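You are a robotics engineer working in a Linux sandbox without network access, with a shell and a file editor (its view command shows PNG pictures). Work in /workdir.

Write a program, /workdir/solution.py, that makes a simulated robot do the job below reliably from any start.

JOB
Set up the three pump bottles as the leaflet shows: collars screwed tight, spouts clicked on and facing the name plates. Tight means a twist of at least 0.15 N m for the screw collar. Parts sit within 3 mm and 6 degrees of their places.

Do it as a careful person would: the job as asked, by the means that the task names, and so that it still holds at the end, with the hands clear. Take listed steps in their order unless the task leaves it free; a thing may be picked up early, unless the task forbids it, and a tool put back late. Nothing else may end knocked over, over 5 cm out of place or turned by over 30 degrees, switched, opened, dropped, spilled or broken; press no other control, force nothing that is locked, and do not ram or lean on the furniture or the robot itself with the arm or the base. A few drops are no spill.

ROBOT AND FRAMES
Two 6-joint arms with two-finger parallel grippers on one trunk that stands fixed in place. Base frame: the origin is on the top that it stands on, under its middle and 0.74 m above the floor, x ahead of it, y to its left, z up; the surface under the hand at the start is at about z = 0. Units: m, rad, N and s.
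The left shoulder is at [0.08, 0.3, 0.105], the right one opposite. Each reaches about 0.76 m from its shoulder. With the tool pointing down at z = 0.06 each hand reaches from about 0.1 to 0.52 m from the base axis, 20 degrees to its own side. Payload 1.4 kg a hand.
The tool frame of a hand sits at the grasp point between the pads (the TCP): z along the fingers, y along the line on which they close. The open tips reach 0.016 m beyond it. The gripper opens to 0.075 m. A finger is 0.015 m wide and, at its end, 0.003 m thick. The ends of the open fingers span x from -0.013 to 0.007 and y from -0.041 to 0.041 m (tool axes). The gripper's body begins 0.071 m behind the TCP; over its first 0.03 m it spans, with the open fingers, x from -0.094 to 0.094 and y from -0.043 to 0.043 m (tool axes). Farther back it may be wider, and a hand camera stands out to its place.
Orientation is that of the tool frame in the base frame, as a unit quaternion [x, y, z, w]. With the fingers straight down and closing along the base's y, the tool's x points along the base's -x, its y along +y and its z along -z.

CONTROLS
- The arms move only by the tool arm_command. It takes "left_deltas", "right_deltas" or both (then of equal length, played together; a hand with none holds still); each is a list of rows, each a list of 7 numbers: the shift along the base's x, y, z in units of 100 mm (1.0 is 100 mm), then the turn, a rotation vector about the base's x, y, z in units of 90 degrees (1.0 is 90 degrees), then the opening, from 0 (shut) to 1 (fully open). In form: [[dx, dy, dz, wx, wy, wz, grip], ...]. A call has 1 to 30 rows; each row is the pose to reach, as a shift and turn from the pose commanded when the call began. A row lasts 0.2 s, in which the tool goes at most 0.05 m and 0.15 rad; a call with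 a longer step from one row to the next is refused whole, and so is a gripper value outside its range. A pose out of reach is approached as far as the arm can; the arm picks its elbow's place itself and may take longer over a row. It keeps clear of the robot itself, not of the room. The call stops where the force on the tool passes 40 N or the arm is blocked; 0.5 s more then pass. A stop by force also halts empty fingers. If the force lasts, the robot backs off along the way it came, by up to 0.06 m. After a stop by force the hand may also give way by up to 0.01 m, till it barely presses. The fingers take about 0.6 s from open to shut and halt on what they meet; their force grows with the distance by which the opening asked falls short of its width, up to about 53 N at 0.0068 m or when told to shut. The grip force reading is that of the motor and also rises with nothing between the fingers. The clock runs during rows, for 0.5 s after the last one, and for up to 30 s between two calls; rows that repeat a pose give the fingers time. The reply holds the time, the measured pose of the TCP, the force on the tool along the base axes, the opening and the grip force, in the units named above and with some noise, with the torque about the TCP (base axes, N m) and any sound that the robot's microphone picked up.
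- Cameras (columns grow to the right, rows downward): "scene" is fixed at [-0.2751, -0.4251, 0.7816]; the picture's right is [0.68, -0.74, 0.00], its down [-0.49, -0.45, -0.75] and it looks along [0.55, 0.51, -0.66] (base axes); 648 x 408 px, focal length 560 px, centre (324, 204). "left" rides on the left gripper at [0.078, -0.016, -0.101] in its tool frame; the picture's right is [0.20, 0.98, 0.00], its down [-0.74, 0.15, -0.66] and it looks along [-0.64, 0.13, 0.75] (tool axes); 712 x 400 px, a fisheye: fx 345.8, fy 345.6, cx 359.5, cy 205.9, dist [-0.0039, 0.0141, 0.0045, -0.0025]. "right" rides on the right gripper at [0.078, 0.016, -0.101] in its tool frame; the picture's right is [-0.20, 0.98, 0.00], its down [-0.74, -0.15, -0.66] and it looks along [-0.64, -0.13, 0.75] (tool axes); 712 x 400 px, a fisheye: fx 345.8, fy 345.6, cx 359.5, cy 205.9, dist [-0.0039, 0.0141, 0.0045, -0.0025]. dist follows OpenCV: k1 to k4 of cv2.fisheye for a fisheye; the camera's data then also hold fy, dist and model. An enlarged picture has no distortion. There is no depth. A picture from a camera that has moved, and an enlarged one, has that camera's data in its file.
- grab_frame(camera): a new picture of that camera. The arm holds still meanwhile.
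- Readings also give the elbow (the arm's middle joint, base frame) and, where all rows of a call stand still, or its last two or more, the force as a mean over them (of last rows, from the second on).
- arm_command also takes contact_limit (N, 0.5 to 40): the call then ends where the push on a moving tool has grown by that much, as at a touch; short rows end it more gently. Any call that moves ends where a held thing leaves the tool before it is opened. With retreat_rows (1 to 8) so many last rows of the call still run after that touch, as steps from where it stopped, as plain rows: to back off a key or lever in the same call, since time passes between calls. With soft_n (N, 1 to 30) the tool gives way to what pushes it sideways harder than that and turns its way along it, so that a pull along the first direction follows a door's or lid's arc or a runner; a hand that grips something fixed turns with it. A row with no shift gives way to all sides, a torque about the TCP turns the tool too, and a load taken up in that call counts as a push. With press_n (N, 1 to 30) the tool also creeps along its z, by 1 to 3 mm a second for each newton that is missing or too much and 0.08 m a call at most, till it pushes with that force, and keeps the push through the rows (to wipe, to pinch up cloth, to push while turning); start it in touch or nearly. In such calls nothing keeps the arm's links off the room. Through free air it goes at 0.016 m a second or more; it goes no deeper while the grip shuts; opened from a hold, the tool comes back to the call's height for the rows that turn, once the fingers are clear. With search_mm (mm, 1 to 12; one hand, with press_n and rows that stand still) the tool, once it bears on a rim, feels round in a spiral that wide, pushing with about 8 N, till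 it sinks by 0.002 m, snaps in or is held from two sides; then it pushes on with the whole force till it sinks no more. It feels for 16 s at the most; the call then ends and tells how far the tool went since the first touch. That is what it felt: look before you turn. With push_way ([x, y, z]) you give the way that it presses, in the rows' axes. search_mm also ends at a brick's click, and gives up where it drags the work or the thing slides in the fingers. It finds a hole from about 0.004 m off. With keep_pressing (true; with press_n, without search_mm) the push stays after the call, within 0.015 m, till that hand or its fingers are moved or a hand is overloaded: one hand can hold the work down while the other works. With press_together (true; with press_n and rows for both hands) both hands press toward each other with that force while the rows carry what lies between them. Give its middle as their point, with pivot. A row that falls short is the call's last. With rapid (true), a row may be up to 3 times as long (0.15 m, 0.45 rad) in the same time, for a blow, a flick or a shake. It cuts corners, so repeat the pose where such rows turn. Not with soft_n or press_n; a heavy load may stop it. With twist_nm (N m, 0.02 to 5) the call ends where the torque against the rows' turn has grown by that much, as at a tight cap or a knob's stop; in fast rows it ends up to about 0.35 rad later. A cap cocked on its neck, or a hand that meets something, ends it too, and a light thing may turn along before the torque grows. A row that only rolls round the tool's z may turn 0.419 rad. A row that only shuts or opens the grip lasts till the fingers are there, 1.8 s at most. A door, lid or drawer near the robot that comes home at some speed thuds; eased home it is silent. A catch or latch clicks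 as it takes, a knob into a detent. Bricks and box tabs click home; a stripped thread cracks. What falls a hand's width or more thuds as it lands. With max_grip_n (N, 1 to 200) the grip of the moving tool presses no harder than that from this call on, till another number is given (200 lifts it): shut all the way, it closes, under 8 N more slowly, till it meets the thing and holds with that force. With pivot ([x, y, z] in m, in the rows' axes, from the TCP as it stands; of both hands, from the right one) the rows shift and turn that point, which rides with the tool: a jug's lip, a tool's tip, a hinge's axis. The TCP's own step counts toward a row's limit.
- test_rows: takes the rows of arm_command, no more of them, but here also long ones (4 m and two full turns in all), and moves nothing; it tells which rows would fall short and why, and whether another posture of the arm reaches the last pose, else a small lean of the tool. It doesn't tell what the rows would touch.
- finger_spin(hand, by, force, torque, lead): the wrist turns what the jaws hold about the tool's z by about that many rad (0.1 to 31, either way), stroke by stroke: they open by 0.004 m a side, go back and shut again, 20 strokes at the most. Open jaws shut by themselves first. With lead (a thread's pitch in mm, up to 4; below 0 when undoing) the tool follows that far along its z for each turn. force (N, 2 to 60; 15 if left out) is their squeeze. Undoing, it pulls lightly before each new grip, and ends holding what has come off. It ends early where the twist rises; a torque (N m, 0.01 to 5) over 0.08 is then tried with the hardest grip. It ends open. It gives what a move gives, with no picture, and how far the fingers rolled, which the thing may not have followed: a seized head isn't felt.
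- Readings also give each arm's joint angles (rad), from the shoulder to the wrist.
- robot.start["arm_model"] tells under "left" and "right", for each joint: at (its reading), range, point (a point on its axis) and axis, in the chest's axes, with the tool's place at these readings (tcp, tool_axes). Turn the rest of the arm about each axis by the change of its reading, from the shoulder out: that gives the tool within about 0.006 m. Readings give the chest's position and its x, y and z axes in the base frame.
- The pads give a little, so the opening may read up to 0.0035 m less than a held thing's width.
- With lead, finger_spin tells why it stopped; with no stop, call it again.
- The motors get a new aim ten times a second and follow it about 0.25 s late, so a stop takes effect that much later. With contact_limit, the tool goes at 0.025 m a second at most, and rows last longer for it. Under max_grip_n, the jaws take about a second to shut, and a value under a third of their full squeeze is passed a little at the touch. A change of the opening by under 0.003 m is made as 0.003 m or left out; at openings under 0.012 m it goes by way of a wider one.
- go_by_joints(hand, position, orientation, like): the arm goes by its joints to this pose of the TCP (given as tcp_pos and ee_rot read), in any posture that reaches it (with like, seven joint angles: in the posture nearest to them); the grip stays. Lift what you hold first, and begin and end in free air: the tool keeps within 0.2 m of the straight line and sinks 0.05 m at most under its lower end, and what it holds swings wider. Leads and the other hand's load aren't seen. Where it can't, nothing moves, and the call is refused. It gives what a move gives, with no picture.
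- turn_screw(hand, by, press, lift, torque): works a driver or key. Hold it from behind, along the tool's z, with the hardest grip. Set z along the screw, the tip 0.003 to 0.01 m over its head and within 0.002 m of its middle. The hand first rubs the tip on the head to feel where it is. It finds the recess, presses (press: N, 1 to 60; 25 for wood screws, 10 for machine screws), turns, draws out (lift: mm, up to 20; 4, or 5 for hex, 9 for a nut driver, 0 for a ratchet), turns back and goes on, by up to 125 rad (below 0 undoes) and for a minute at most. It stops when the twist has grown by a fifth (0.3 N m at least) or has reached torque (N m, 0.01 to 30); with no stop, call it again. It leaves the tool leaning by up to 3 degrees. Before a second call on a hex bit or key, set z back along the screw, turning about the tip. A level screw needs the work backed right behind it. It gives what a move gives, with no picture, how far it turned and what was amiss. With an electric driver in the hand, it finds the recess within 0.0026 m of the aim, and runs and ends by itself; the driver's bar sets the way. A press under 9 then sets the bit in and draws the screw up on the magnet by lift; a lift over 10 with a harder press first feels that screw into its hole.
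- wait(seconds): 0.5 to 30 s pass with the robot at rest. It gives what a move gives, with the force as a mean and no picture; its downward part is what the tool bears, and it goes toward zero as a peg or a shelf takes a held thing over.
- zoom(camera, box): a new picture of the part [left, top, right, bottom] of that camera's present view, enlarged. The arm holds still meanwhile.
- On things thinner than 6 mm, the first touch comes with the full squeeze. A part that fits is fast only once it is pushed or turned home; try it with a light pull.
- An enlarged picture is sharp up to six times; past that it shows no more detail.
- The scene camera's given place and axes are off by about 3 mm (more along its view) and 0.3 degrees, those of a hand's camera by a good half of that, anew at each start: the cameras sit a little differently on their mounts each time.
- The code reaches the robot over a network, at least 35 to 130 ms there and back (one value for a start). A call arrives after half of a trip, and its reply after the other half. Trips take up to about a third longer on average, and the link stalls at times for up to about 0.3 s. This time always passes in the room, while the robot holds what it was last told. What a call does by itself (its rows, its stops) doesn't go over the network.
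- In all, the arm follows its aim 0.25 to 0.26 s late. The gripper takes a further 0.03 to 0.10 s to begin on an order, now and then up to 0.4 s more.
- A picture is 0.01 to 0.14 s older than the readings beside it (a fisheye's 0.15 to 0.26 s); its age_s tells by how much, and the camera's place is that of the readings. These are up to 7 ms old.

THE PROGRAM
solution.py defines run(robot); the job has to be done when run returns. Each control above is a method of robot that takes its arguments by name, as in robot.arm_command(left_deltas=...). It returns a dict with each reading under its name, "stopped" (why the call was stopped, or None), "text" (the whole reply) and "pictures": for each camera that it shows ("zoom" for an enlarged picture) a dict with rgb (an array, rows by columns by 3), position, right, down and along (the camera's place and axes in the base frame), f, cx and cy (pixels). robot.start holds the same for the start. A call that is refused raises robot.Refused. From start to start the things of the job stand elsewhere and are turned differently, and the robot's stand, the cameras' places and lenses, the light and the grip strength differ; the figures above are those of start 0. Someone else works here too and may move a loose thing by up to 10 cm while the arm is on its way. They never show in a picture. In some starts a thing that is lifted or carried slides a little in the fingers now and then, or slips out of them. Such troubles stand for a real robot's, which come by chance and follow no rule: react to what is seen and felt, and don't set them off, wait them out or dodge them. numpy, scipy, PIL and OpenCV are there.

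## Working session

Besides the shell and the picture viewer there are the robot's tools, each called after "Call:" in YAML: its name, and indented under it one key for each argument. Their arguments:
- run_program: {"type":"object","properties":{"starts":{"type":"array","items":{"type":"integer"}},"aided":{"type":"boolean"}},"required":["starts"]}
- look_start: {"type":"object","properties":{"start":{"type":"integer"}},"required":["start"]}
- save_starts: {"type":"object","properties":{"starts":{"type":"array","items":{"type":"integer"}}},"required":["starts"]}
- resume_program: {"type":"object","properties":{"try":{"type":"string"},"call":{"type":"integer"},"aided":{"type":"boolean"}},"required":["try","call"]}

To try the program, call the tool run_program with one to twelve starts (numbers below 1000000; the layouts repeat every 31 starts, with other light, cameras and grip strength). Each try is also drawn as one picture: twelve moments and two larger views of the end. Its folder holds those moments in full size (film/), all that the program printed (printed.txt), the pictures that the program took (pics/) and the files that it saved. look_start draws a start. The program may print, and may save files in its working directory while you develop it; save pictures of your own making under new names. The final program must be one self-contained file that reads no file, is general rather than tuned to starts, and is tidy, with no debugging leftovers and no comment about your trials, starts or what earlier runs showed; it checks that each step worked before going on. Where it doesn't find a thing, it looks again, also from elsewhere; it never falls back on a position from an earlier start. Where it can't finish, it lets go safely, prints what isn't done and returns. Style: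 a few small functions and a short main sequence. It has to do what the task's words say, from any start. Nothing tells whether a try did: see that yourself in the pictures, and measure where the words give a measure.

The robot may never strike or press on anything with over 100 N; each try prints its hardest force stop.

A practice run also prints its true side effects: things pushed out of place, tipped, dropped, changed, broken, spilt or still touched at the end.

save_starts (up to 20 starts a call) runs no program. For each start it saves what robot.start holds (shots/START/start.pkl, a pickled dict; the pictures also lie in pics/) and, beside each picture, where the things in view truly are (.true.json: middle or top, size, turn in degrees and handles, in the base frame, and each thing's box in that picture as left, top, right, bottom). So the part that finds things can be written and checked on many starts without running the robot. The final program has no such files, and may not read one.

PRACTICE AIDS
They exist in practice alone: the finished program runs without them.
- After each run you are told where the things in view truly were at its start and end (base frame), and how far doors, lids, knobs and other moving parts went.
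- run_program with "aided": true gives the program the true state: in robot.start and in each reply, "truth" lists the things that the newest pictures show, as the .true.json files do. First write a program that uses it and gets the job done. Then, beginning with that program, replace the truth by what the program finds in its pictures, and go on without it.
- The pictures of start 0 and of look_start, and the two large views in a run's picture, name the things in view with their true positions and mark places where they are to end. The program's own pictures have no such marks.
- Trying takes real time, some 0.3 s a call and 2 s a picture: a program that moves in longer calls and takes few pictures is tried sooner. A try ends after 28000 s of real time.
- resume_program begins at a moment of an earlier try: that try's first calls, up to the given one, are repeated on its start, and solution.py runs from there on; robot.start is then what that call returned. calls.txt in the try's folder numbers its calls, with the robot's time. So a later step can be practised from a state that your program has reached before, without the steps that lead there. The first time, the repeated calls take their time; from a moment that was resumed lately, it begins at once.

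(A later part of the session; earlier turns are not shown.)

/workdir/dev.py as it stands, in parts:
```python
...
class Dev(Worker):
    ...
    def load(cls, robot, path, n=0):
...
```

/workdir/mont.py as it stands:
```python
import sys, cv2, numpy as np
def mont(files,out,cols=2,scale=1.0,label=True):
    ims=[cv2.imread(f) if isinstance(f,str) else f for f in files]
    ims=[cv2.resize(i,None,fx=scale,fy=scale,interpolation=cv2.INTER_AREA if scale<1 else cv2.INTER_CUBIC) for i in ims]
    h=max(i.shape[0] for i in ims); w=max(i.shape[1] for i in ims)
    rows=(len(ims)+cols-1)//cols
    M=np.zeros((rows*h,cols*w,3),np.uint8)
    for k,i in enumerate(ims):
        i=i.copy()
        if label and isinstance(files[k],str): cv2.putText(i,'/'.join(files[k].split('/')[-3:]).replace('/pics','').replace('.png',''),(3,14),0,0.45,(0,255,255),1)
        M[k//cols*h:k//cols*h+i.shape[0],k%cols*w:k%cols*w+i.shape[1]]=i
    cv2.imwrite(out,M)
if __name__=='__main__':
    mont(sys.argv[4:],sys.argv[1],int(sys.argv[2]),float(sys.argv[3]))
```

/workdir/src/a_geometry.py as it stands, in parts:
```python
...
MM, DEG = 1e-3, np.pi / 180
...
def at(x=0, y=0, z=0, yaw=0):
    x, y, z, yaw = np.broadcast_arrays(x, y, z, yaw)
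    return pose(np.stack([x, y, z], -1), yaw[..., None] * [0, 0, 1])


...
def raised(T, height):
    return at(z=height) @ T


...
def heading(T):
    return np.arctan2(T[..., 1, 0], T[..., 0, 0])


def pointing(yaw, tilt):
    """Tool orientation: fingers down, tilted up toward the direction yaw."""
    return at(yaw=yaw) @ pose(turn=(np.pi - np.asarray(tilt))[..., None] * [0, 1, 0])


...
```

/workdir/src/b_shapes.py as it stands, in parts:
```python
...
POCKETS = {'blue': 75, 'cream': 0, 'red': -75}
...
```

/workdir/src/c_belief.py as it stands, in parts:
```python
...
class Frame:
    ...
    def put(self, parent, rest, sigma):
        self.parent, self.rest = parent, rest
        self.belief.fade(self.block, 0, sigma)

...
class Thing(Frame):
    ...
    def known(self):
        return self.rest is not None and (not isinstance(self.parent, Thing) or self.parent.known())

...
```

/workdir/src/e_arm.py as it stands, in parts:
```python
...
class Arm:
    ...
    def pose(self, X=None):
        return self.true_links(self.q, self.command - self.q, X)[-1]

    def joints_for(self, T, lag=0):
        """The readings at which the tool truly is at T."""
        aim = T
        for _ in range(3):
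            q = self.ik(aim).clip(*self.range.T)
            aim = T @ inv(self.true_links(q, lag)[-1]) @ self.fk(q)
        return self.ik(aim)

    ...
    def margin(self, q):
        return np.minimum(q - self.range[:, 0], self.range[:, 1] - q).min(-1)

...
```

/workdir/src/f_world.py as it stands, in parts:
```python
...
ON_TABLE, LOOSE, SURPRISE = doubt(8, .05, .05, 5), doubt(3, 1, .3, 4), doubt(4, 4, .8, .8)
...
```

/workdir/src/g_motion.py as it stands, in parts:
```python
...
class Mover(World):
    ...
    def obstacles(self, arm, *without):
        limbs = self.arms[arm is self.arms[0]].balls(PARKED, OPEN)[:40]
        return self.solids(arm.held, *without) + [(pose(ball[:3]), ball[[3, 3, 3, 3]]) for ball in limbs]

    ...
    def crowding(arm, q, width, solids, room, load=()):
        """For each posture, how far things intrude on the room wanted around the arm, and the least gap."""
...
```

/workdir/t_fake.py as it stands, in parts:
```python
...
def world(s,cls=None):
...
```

View /tmp/m.png

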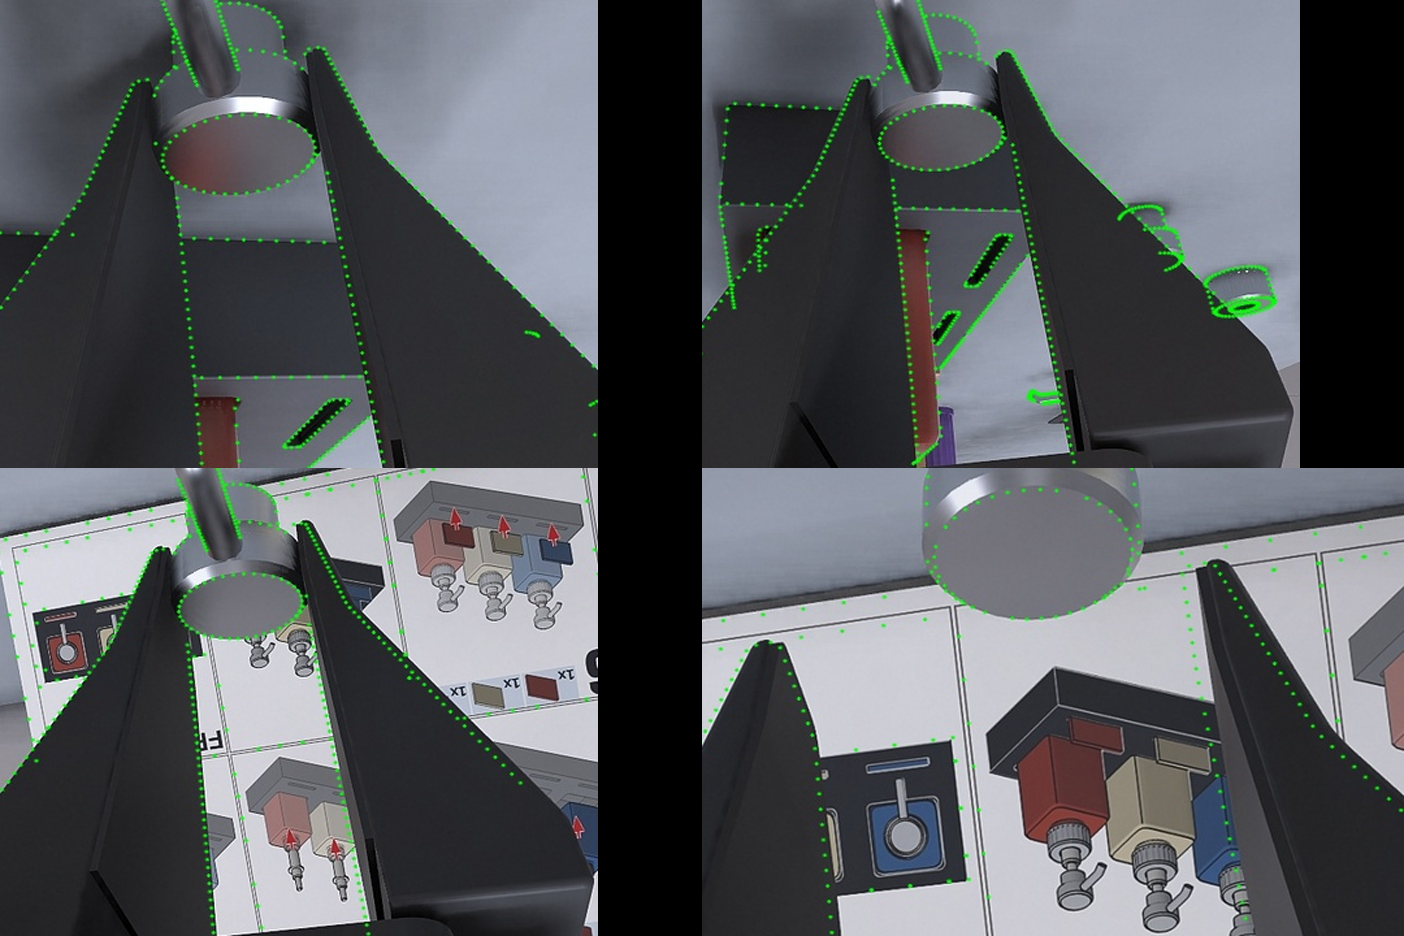

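```bash
cd /workdir && cat t_fake.py lib.py; ls shots; python3 - <<'EOF'
import json,glob
for s in range(31):
    f=glob.glob(f'/workdir/shots/{s}/pics/*.true.json')
    if not f: continue
    T={}
    for g in f:
        d=json.load(open(g)); d=d if isinstance(d,list) else d.get('things',d)
        for t in d: T[t['name']]=t
    print(s,[(n[:8],T[n]['centre'][:2],T[n]['yaw']) for n in T if 'caddy' in n or 'drying' in n or 'cream name' in n])
EOF
```

```text
# offline: fake robot with ideal motion, truth-filled world; tests planner only
from lib import *
class Fake:
    Refused=RuntimeError
    def __init__(s,st): s.start=st; s.t=0; s.T={h:pose(st[h+'_tcp_pos'],Rotation.from_quat(st[h+'_ee_rot']).as_rotvec()) for h in('left','right')}; s.w={'left':.075,'right':.075}
    def rep(s):
        r={'stopped':None,'text':''}
        for h,T in s.T.items(): r.update({h+'_tcp_pos':T[:3,3],h+'_ee_rot':Rotation.from_matrix(T[:3,:3]).as_quat(),h+'_grip_width':s.w[h]})
        return r
    def go_by_joints(s,hand,position,orientation): s.T[hand]=pose(position,Rotation.from_quat(orientation).as_rotvec()); return s.rep()
    def arm_command(s,**k):
        for h in s.T:
            rows=k.get(h+'_deltas')
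            if rows is None: continue
            T0=prev=s.T[h]; s.t+=.2*len(rows)+.5
            for r in np.array(rows):
                T=pose(turn=r[3:6]*np.pi/2)@T0; T[:3,3]=T0[:3,3]+r[:3]/10; d=twist(inv(prev)@T); prev=T
                assert norm(d[:3])<=.05 and norm(d[3:])<=.15,d
            s.T[h]=T; s.w[h]=r[6]*.075
        return s.rep()
def world(s,cls=None):
    st=start(s); W=(cls or Worker)(Fake(st)); W.identify=lambda *a:0
    W.robot.grab_frame=lambda camera:{'pictures':st['pictures']}
    f=f'/tmp/fix{s}.pkl'
    if not os.path.exists(f):
        p=W.shoot(); res=[]
        for th in W.things[:3]:
            reg=W.tray.pose()[:2,3]+[[.12,-.15],[.26,.15]] if th is W.leaflet else W.region()
            c=W.candidates(p,th.shape,reg); print(s,th.name,[(round(a,2),(T[:2,3]/MM).round()) for a,T in c[:2]])
            th.put(None,c[0][1] if c else None,ON_TABLE); res.append(th.rest)
        pickle.dump(res,open(f,'wb'))
    for th,T in zip(W.things,pickle.load(open(f,'rb'))): th.put(None,T,ON_TABLE)
    tr=truth(s); pu=sorted([t['centre'] for t in tr if t['name']=='white pump'])
    if len(pu)==3:
        pu=np.array(pu); yaw=np.arctan2(*(pu[2]-pu[0])[1::-1]); W.rack.put(None,at(*pu[1,:2],0,yaw)@at(0,-.0424),ON_TABLE)
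    for key,ths in(('bottle',W.bottles),('collar',W.collars),('spout',W.spouts)):
        for th,t in zip(ths,[t for t in tr if key in t['name']]):
            T=at(*t['centre'][:2],0,(t['yaw']-90)*DEG); th.put(None,T@at(-.0145) if key=='spout' else T,ON_TABLE)
            if key=='bottle': th.tints=[TINTS[t['name'].split()[0]]]
    return W
if __name__=='__main__':
  for s in map(int,sys.argv[1:]):
    W=world(s); W.unfold(); [W.jump(a,PARKED) for a in W.arms]; t0=time.time()
    for a in W.arms: W.view([a],apply(W.tray.pose(),TRAY.edges[:,:3]))
    out=[]
    B=W.by_colour(W.bottles); ys=[y*MM for y in POCKETS.values()]
    jobs=[(b,Seat(W.tray,at(.014,y,.008),.0257)) for b,y in zip(B,ys)]+[(p,Seat(b,at(z=.016),.088)) for p,b in zip(W.pumps,B)]+[(p,Seat(b,at(z=.093),.047)) for p,b in zip(W.collars,B)]+[(p,Seat(W.tray,at(.014,y,.138,np.pi),.01)) for p,y in zip(W.spouts,ys)]+[(p,Seat(W.tray,at(-.037,y,.022),.012)) for p,y in zip(W.plates,[ys[1],ys[0],ys[2]])]
    for th,seat in jobs:
        if th.known():
            a,g,c=W.plan(th,seat); out.append(f"{th.name[0]}{a.name[0].upper()}{round(np.arctan2(-g[2,0],-g[2,2])/DEG)}:{c:.1f}")
        th.put(seat.parent,seat.rest,LOOSE)
    print(s,*out,f'{time.time()-t0:.0f}s')
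import pickle,sys,time,json,glob,os
from mont import mont
PARTS=os.environ.get('PARTS','a_geometry b_shapes c_belief d_vision e_arm f_world g_motion h_task').split()
for n in PARTS: exec(compile(open(f'/workdir/src/{n}.py').read(),f'/workdir/src/{n}.py','exec'))
np.set_printoptions(precision=2,suppress=True,linewidth=170)
def start(s): return pickle.load(open(f'/workdir/shots/{s}/start.pkl','rb'))
def truth(s):
    th={}
    for f in sorted(glob.glob(f'/workdir/shots/{s}/pics/*.true.json')):
        for t in json.load(open(f))['things']: th[(t['name'],tuple(t['centre']))]=t
    return list(th.values())
def dots(I,uv,col=(0,255,0),scale=1):
    for u in (uv+.5)*scale-.5: cv2.circle(I,tuple(int(x) for x in (u*8).round().clip(-1e5,1e5)),7,col,-1,cv2.LINE_AA,3)
0
1
10
11
12
13
14
15
16
17
18
19
2
3
4
5
6
7
8
9
0 [('cream na', [0.245, 0.265], -105.0), ('drying r', [0.312, 0.278], 75.0)]
1 [('cream na', [0.314, 0.134], -87.0)]
2 [('cream na', [0.345, 0.141], -89.0)]
3 [('cream na', [0.329, 0.026], -85.0)]
4 [('cream na', [0.3, 0.175], -98.0)]
5 [('cream na', [0.341, 0.085], -95.0)]
6 [('cream na', [0.268, 0.271], -96.0), ('drying r', [0.333, 0.294], 84.0)]
7 [('cream na', [0.299, 0.136], -87.0)]
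8 [('cream na', [0.362, 0.232], -84.0), ('drying r', [0.421, 0.267], 96.0)]
9 [('cream na', [0.258, 0.223], -102.0), ('drying r', [0.325, 0.239], 78.0)]
10 [('cream na', [0.28, 0.129], -108.0)]
11 [('cream na', [0.358, 0.037], -76.0)]
12 [('cream na', [0.243, 0.203], -90.0)]
13 [('cream na', [0.322, -0.165], -85.0)]
14 [('cream na', [0.287, 0.271], -93.0), ('drying r', [0.35, 0.297], 87.0)]
15 [('cream na', [0.294, 0.245], -87.0), ('drying r', [0.354, 0.278], 93.0)]
16 [('cream na', [0.334, 0.268], -90.0), ('drying r', [0.396, 0.297], 90.0)]
17 [('cream na', [0.337, 0.267], -100.0), ('drying r', [0.405, 0.285], 80.0)]
18 [('cream na', [0.358, 0.165], -91.0)]
19 [('cream na', [0.35, 0.172], -87.0)]
```

```bash
cd /workdir && cat > t_plate.py <<'EOF'
from t_fake import *
for s in range(20):
    W=world(s)
    if not W.tray.known(): print(s,'no tray'); continue
    ys=[y*MM for y in POCKETS.values()]
    for b,p,c,sp,y in zip(W.bottles,W.pumps,W.collars,W.spouts,ys):
        b.put(W.tray,at(.014,y,.008),LOOSE); p.put(b,at(z=.016),LOOSE); c.put(b,at(z=.093),LOOSE); sp.put(b,at(z=.13,yaw=np.pi),LOOSE)
    print(s,'tray',(W.tray.pose()[:2,3]/MM).round(),round(heading(W.tray.pose())/DEG),'rack',(W.rack.pose()[:2,3]/MM).round(),round(heading(W.rack.pose())/DEG))
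    tilts=np.arange(-60,91,10)
    def show(pl,T,kind):
        out=[]
        for arm in W.arms:
            for side in ((0,180) if kind=='edge' else (90,270)):
                tools=T@at(z=.026)@pointing(side*DEG,tilts*DEG)@at(z=-.011)
                q=arm.joints_for(np.stack([tools,raised(tools,.025)],-3)); m=arm.margin(q).min(-1)>2*DEG
                gap=W.crowding(arm,q.clip(*arm.range.T),(.054 if kind=='edge' else .012),W.obstacles(arm,pl),.006)[1].min(-1)
                out.append(''.join('#' if a and g>0 else '-' if a else '.' for a,g in zip(m,gap)))
        return ' '.join(out)
    if s in (0,2,3,7,12,13):
      for pl,y in zip(W.plates,[ys[1],ys[0],ys[2]]):
        for kind in('edge','face'):
            print('   ',kind,'pick',show(pl,pl.pose(),kind),' put',show(pl,W.tray.pose()@at(-.037,y,.024),kind))
        pl.put(W.tray,at(-.037,y,.024),LOOSE)
EOF
timeout 550 python3 t_plate.py 2>&1 | grep -v "^[0-9]* \(rack\|leaflet\|tray \[(\)"
```

```text
0 tray [335.  50.] 0 rack [312. 278.] -15
    edge pick ...---------.... ................ ................ ................  put .....-----###--. .##............. ......----###--- ######..........
    face pick -------####..... -#########...... ..........##---- ................  put ................ .....----------. ......---------. ................
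    edge pick ....---------... ................ ................ ................  put .....-----###--. ................ ........--###--- ######..........
    face pick -------#-#-..... -----#####...... ..........##---- ................  put --####.......... ....-----------. ........-------- ................
    edge pick .....--------... ................ ................ ................  put ......----###--- #####........... .....-----###--. ####............
    face pick .-----------.... -------###-..... ..........------ ................  put ................ ......---------. .....-------#--. ................
1 tray [344. -39.] 0 rack [375. 167.] 4
2 tray [340. -36.] 0 rack [407. 172.] 1
    edge pick .....------#---. ................ .........--#---- .###-...........  put ......----###--- #####........... .....-----###--. .##.............
    face pick -------......... ....---###-----. .........------- ................  put ................ ......---------. .....----------. ................
    edge pick ......---------. ................ ..........------ ................  put .....-----###--. .##............. ......----###--- #####...........
    face pick -------#........ ....--####-----. ..........------ ................  put ................ .....-------#--. ......---------. ................
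    edge pick .......--------. ................ ...........----- ................  put ........--###--- ######.......... .....-----###--. ................
    face pick -------#........ ......####-----. ...........#---- ................  put ................ .......--------- ....--------#--. ######..........
3 tray [ 335. -138.] 0 rack [388.  61.] 5
    edge pick .....------#---. -###............ ......-----#---. ................  put ........--###--- ######.......... ....------###--. ................
    face pick ................ .....---##-----. ......---------. ................  put ................ ........-------- ....-----------. ------..........
    edge pick ......---------. ................ .......--------- ................  put ......----###--- ######.......... .....-----###--. ................
    face pick ................ ......-###------ .......-#------- ................  put ................ .......--------. .....#---------. .--.............
    edge pick .......--------- ................ ........-------- ................  put ............#--- -#.............. ....------###... ................
    face pick ................ .......###------ .........###---- ..#.............  put ................ ..........------ ..----------#... ######---.......
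4 tray [343. -43.] 0 rack [366. 196.] -8
5 tray [ 341. -138.] 0 rack [405. 109.] -5
6 tray [336.  57.] 0 rack [332. 294.] -6
7 tray [340. -38.] 0 rack [360. 169.] 3
    edge pick ....-------#---. ................ ........---#---- -###--..........  put ......----###--- #####........... .....-----###--. .##.............
    face pick ------.......... ...----###-----. ........###----- ................  put ................ ......---------. .....----------. ................
    edge pick .....----------. ................ .........------- ................  put .....-----###--. .##............. ......----###--- #####...........
    face pick -------......... ....---###-----. .........------- ................  put ................ .....----------. ......---------. ................
    edge pick ......---------. ................ ..........------ ................  put ........--###--- #######......... .....-----###--. ................
    face pick -------#........ .....#####-----. ..........##---- ................  put ................ .......--------- ....--------#--. ######..........
8 tray [346.  67.] 0 rack [420. 267.] 6
9 tray [296.   2.] 0 rack [325. 239.] -12
10 tray [345. -91.] 0 rack [348. 139.] -18
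11 tray [ 340. -141.] 0 rack [411.  81.] 14
12 tray [290.  18.] 0 rack [305. 233.] 0
    edge pick ...--------#--.. .--............. ...........#---. ----............  put .....-----###--. ######.......... .....-----###--. #######.........
    face pick --------........ ..----####---... .........##----- ................  put ................ .....----------. ......---------. ................
    edge pick ....---------... ................ ...........----- ---.............  put ....------###--. #####........... ......----###--. #######-........
    face pick --------........ ..-----###---... .........------- ................  put --##............ ....-----------. .......--------. ................
    edge pick .....---------.. ................ ............---- .--.............  put ......----###--. #######......... ....------###--. #####...........
    face pick -------##....... ..---#####---... ..........#----- ................  put ................ ......---------. .....-------#--. ................
13 tray [ 339. -252.] 4 rack [ 381. -130.] 5
    edge pick ..........------ -----........... ....----------.. ................  put ................ ................ ....------###... ................
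    face pick ................ .........------- ...-----------.. --------........  put ................ ..........------ .----------..... ----------......
    edge pick ...........----- ----............ .....----------. ................  put ...........##--. ####............ ....------###-.. ................
    face pick ................ .........------- ...-----------.. ---------.......  put ................ .........------- ...----------... --------........
    edge pick ............---- ................ ......---------. ................  put ................ ................ ....------###... ................
    face pick ................ ..........------ ....---#####--.. -########.......  put ................ ............---- ----------...... .#####------....
14 tray [333.  57.] 0 rack [350. 298.] -3
15 tray [339.  62.] 0 rack [354. 278.] 3
16 tray [343.  60.] 0 rack [396. 298.] 0
17 tray [347.  63.] 0 rack [404. 284.] -10
18 tray [343. -37.] 0 rack [421. 194.] -1
19 tray [339. -40.] 0 rack [409. 204.] 3
```

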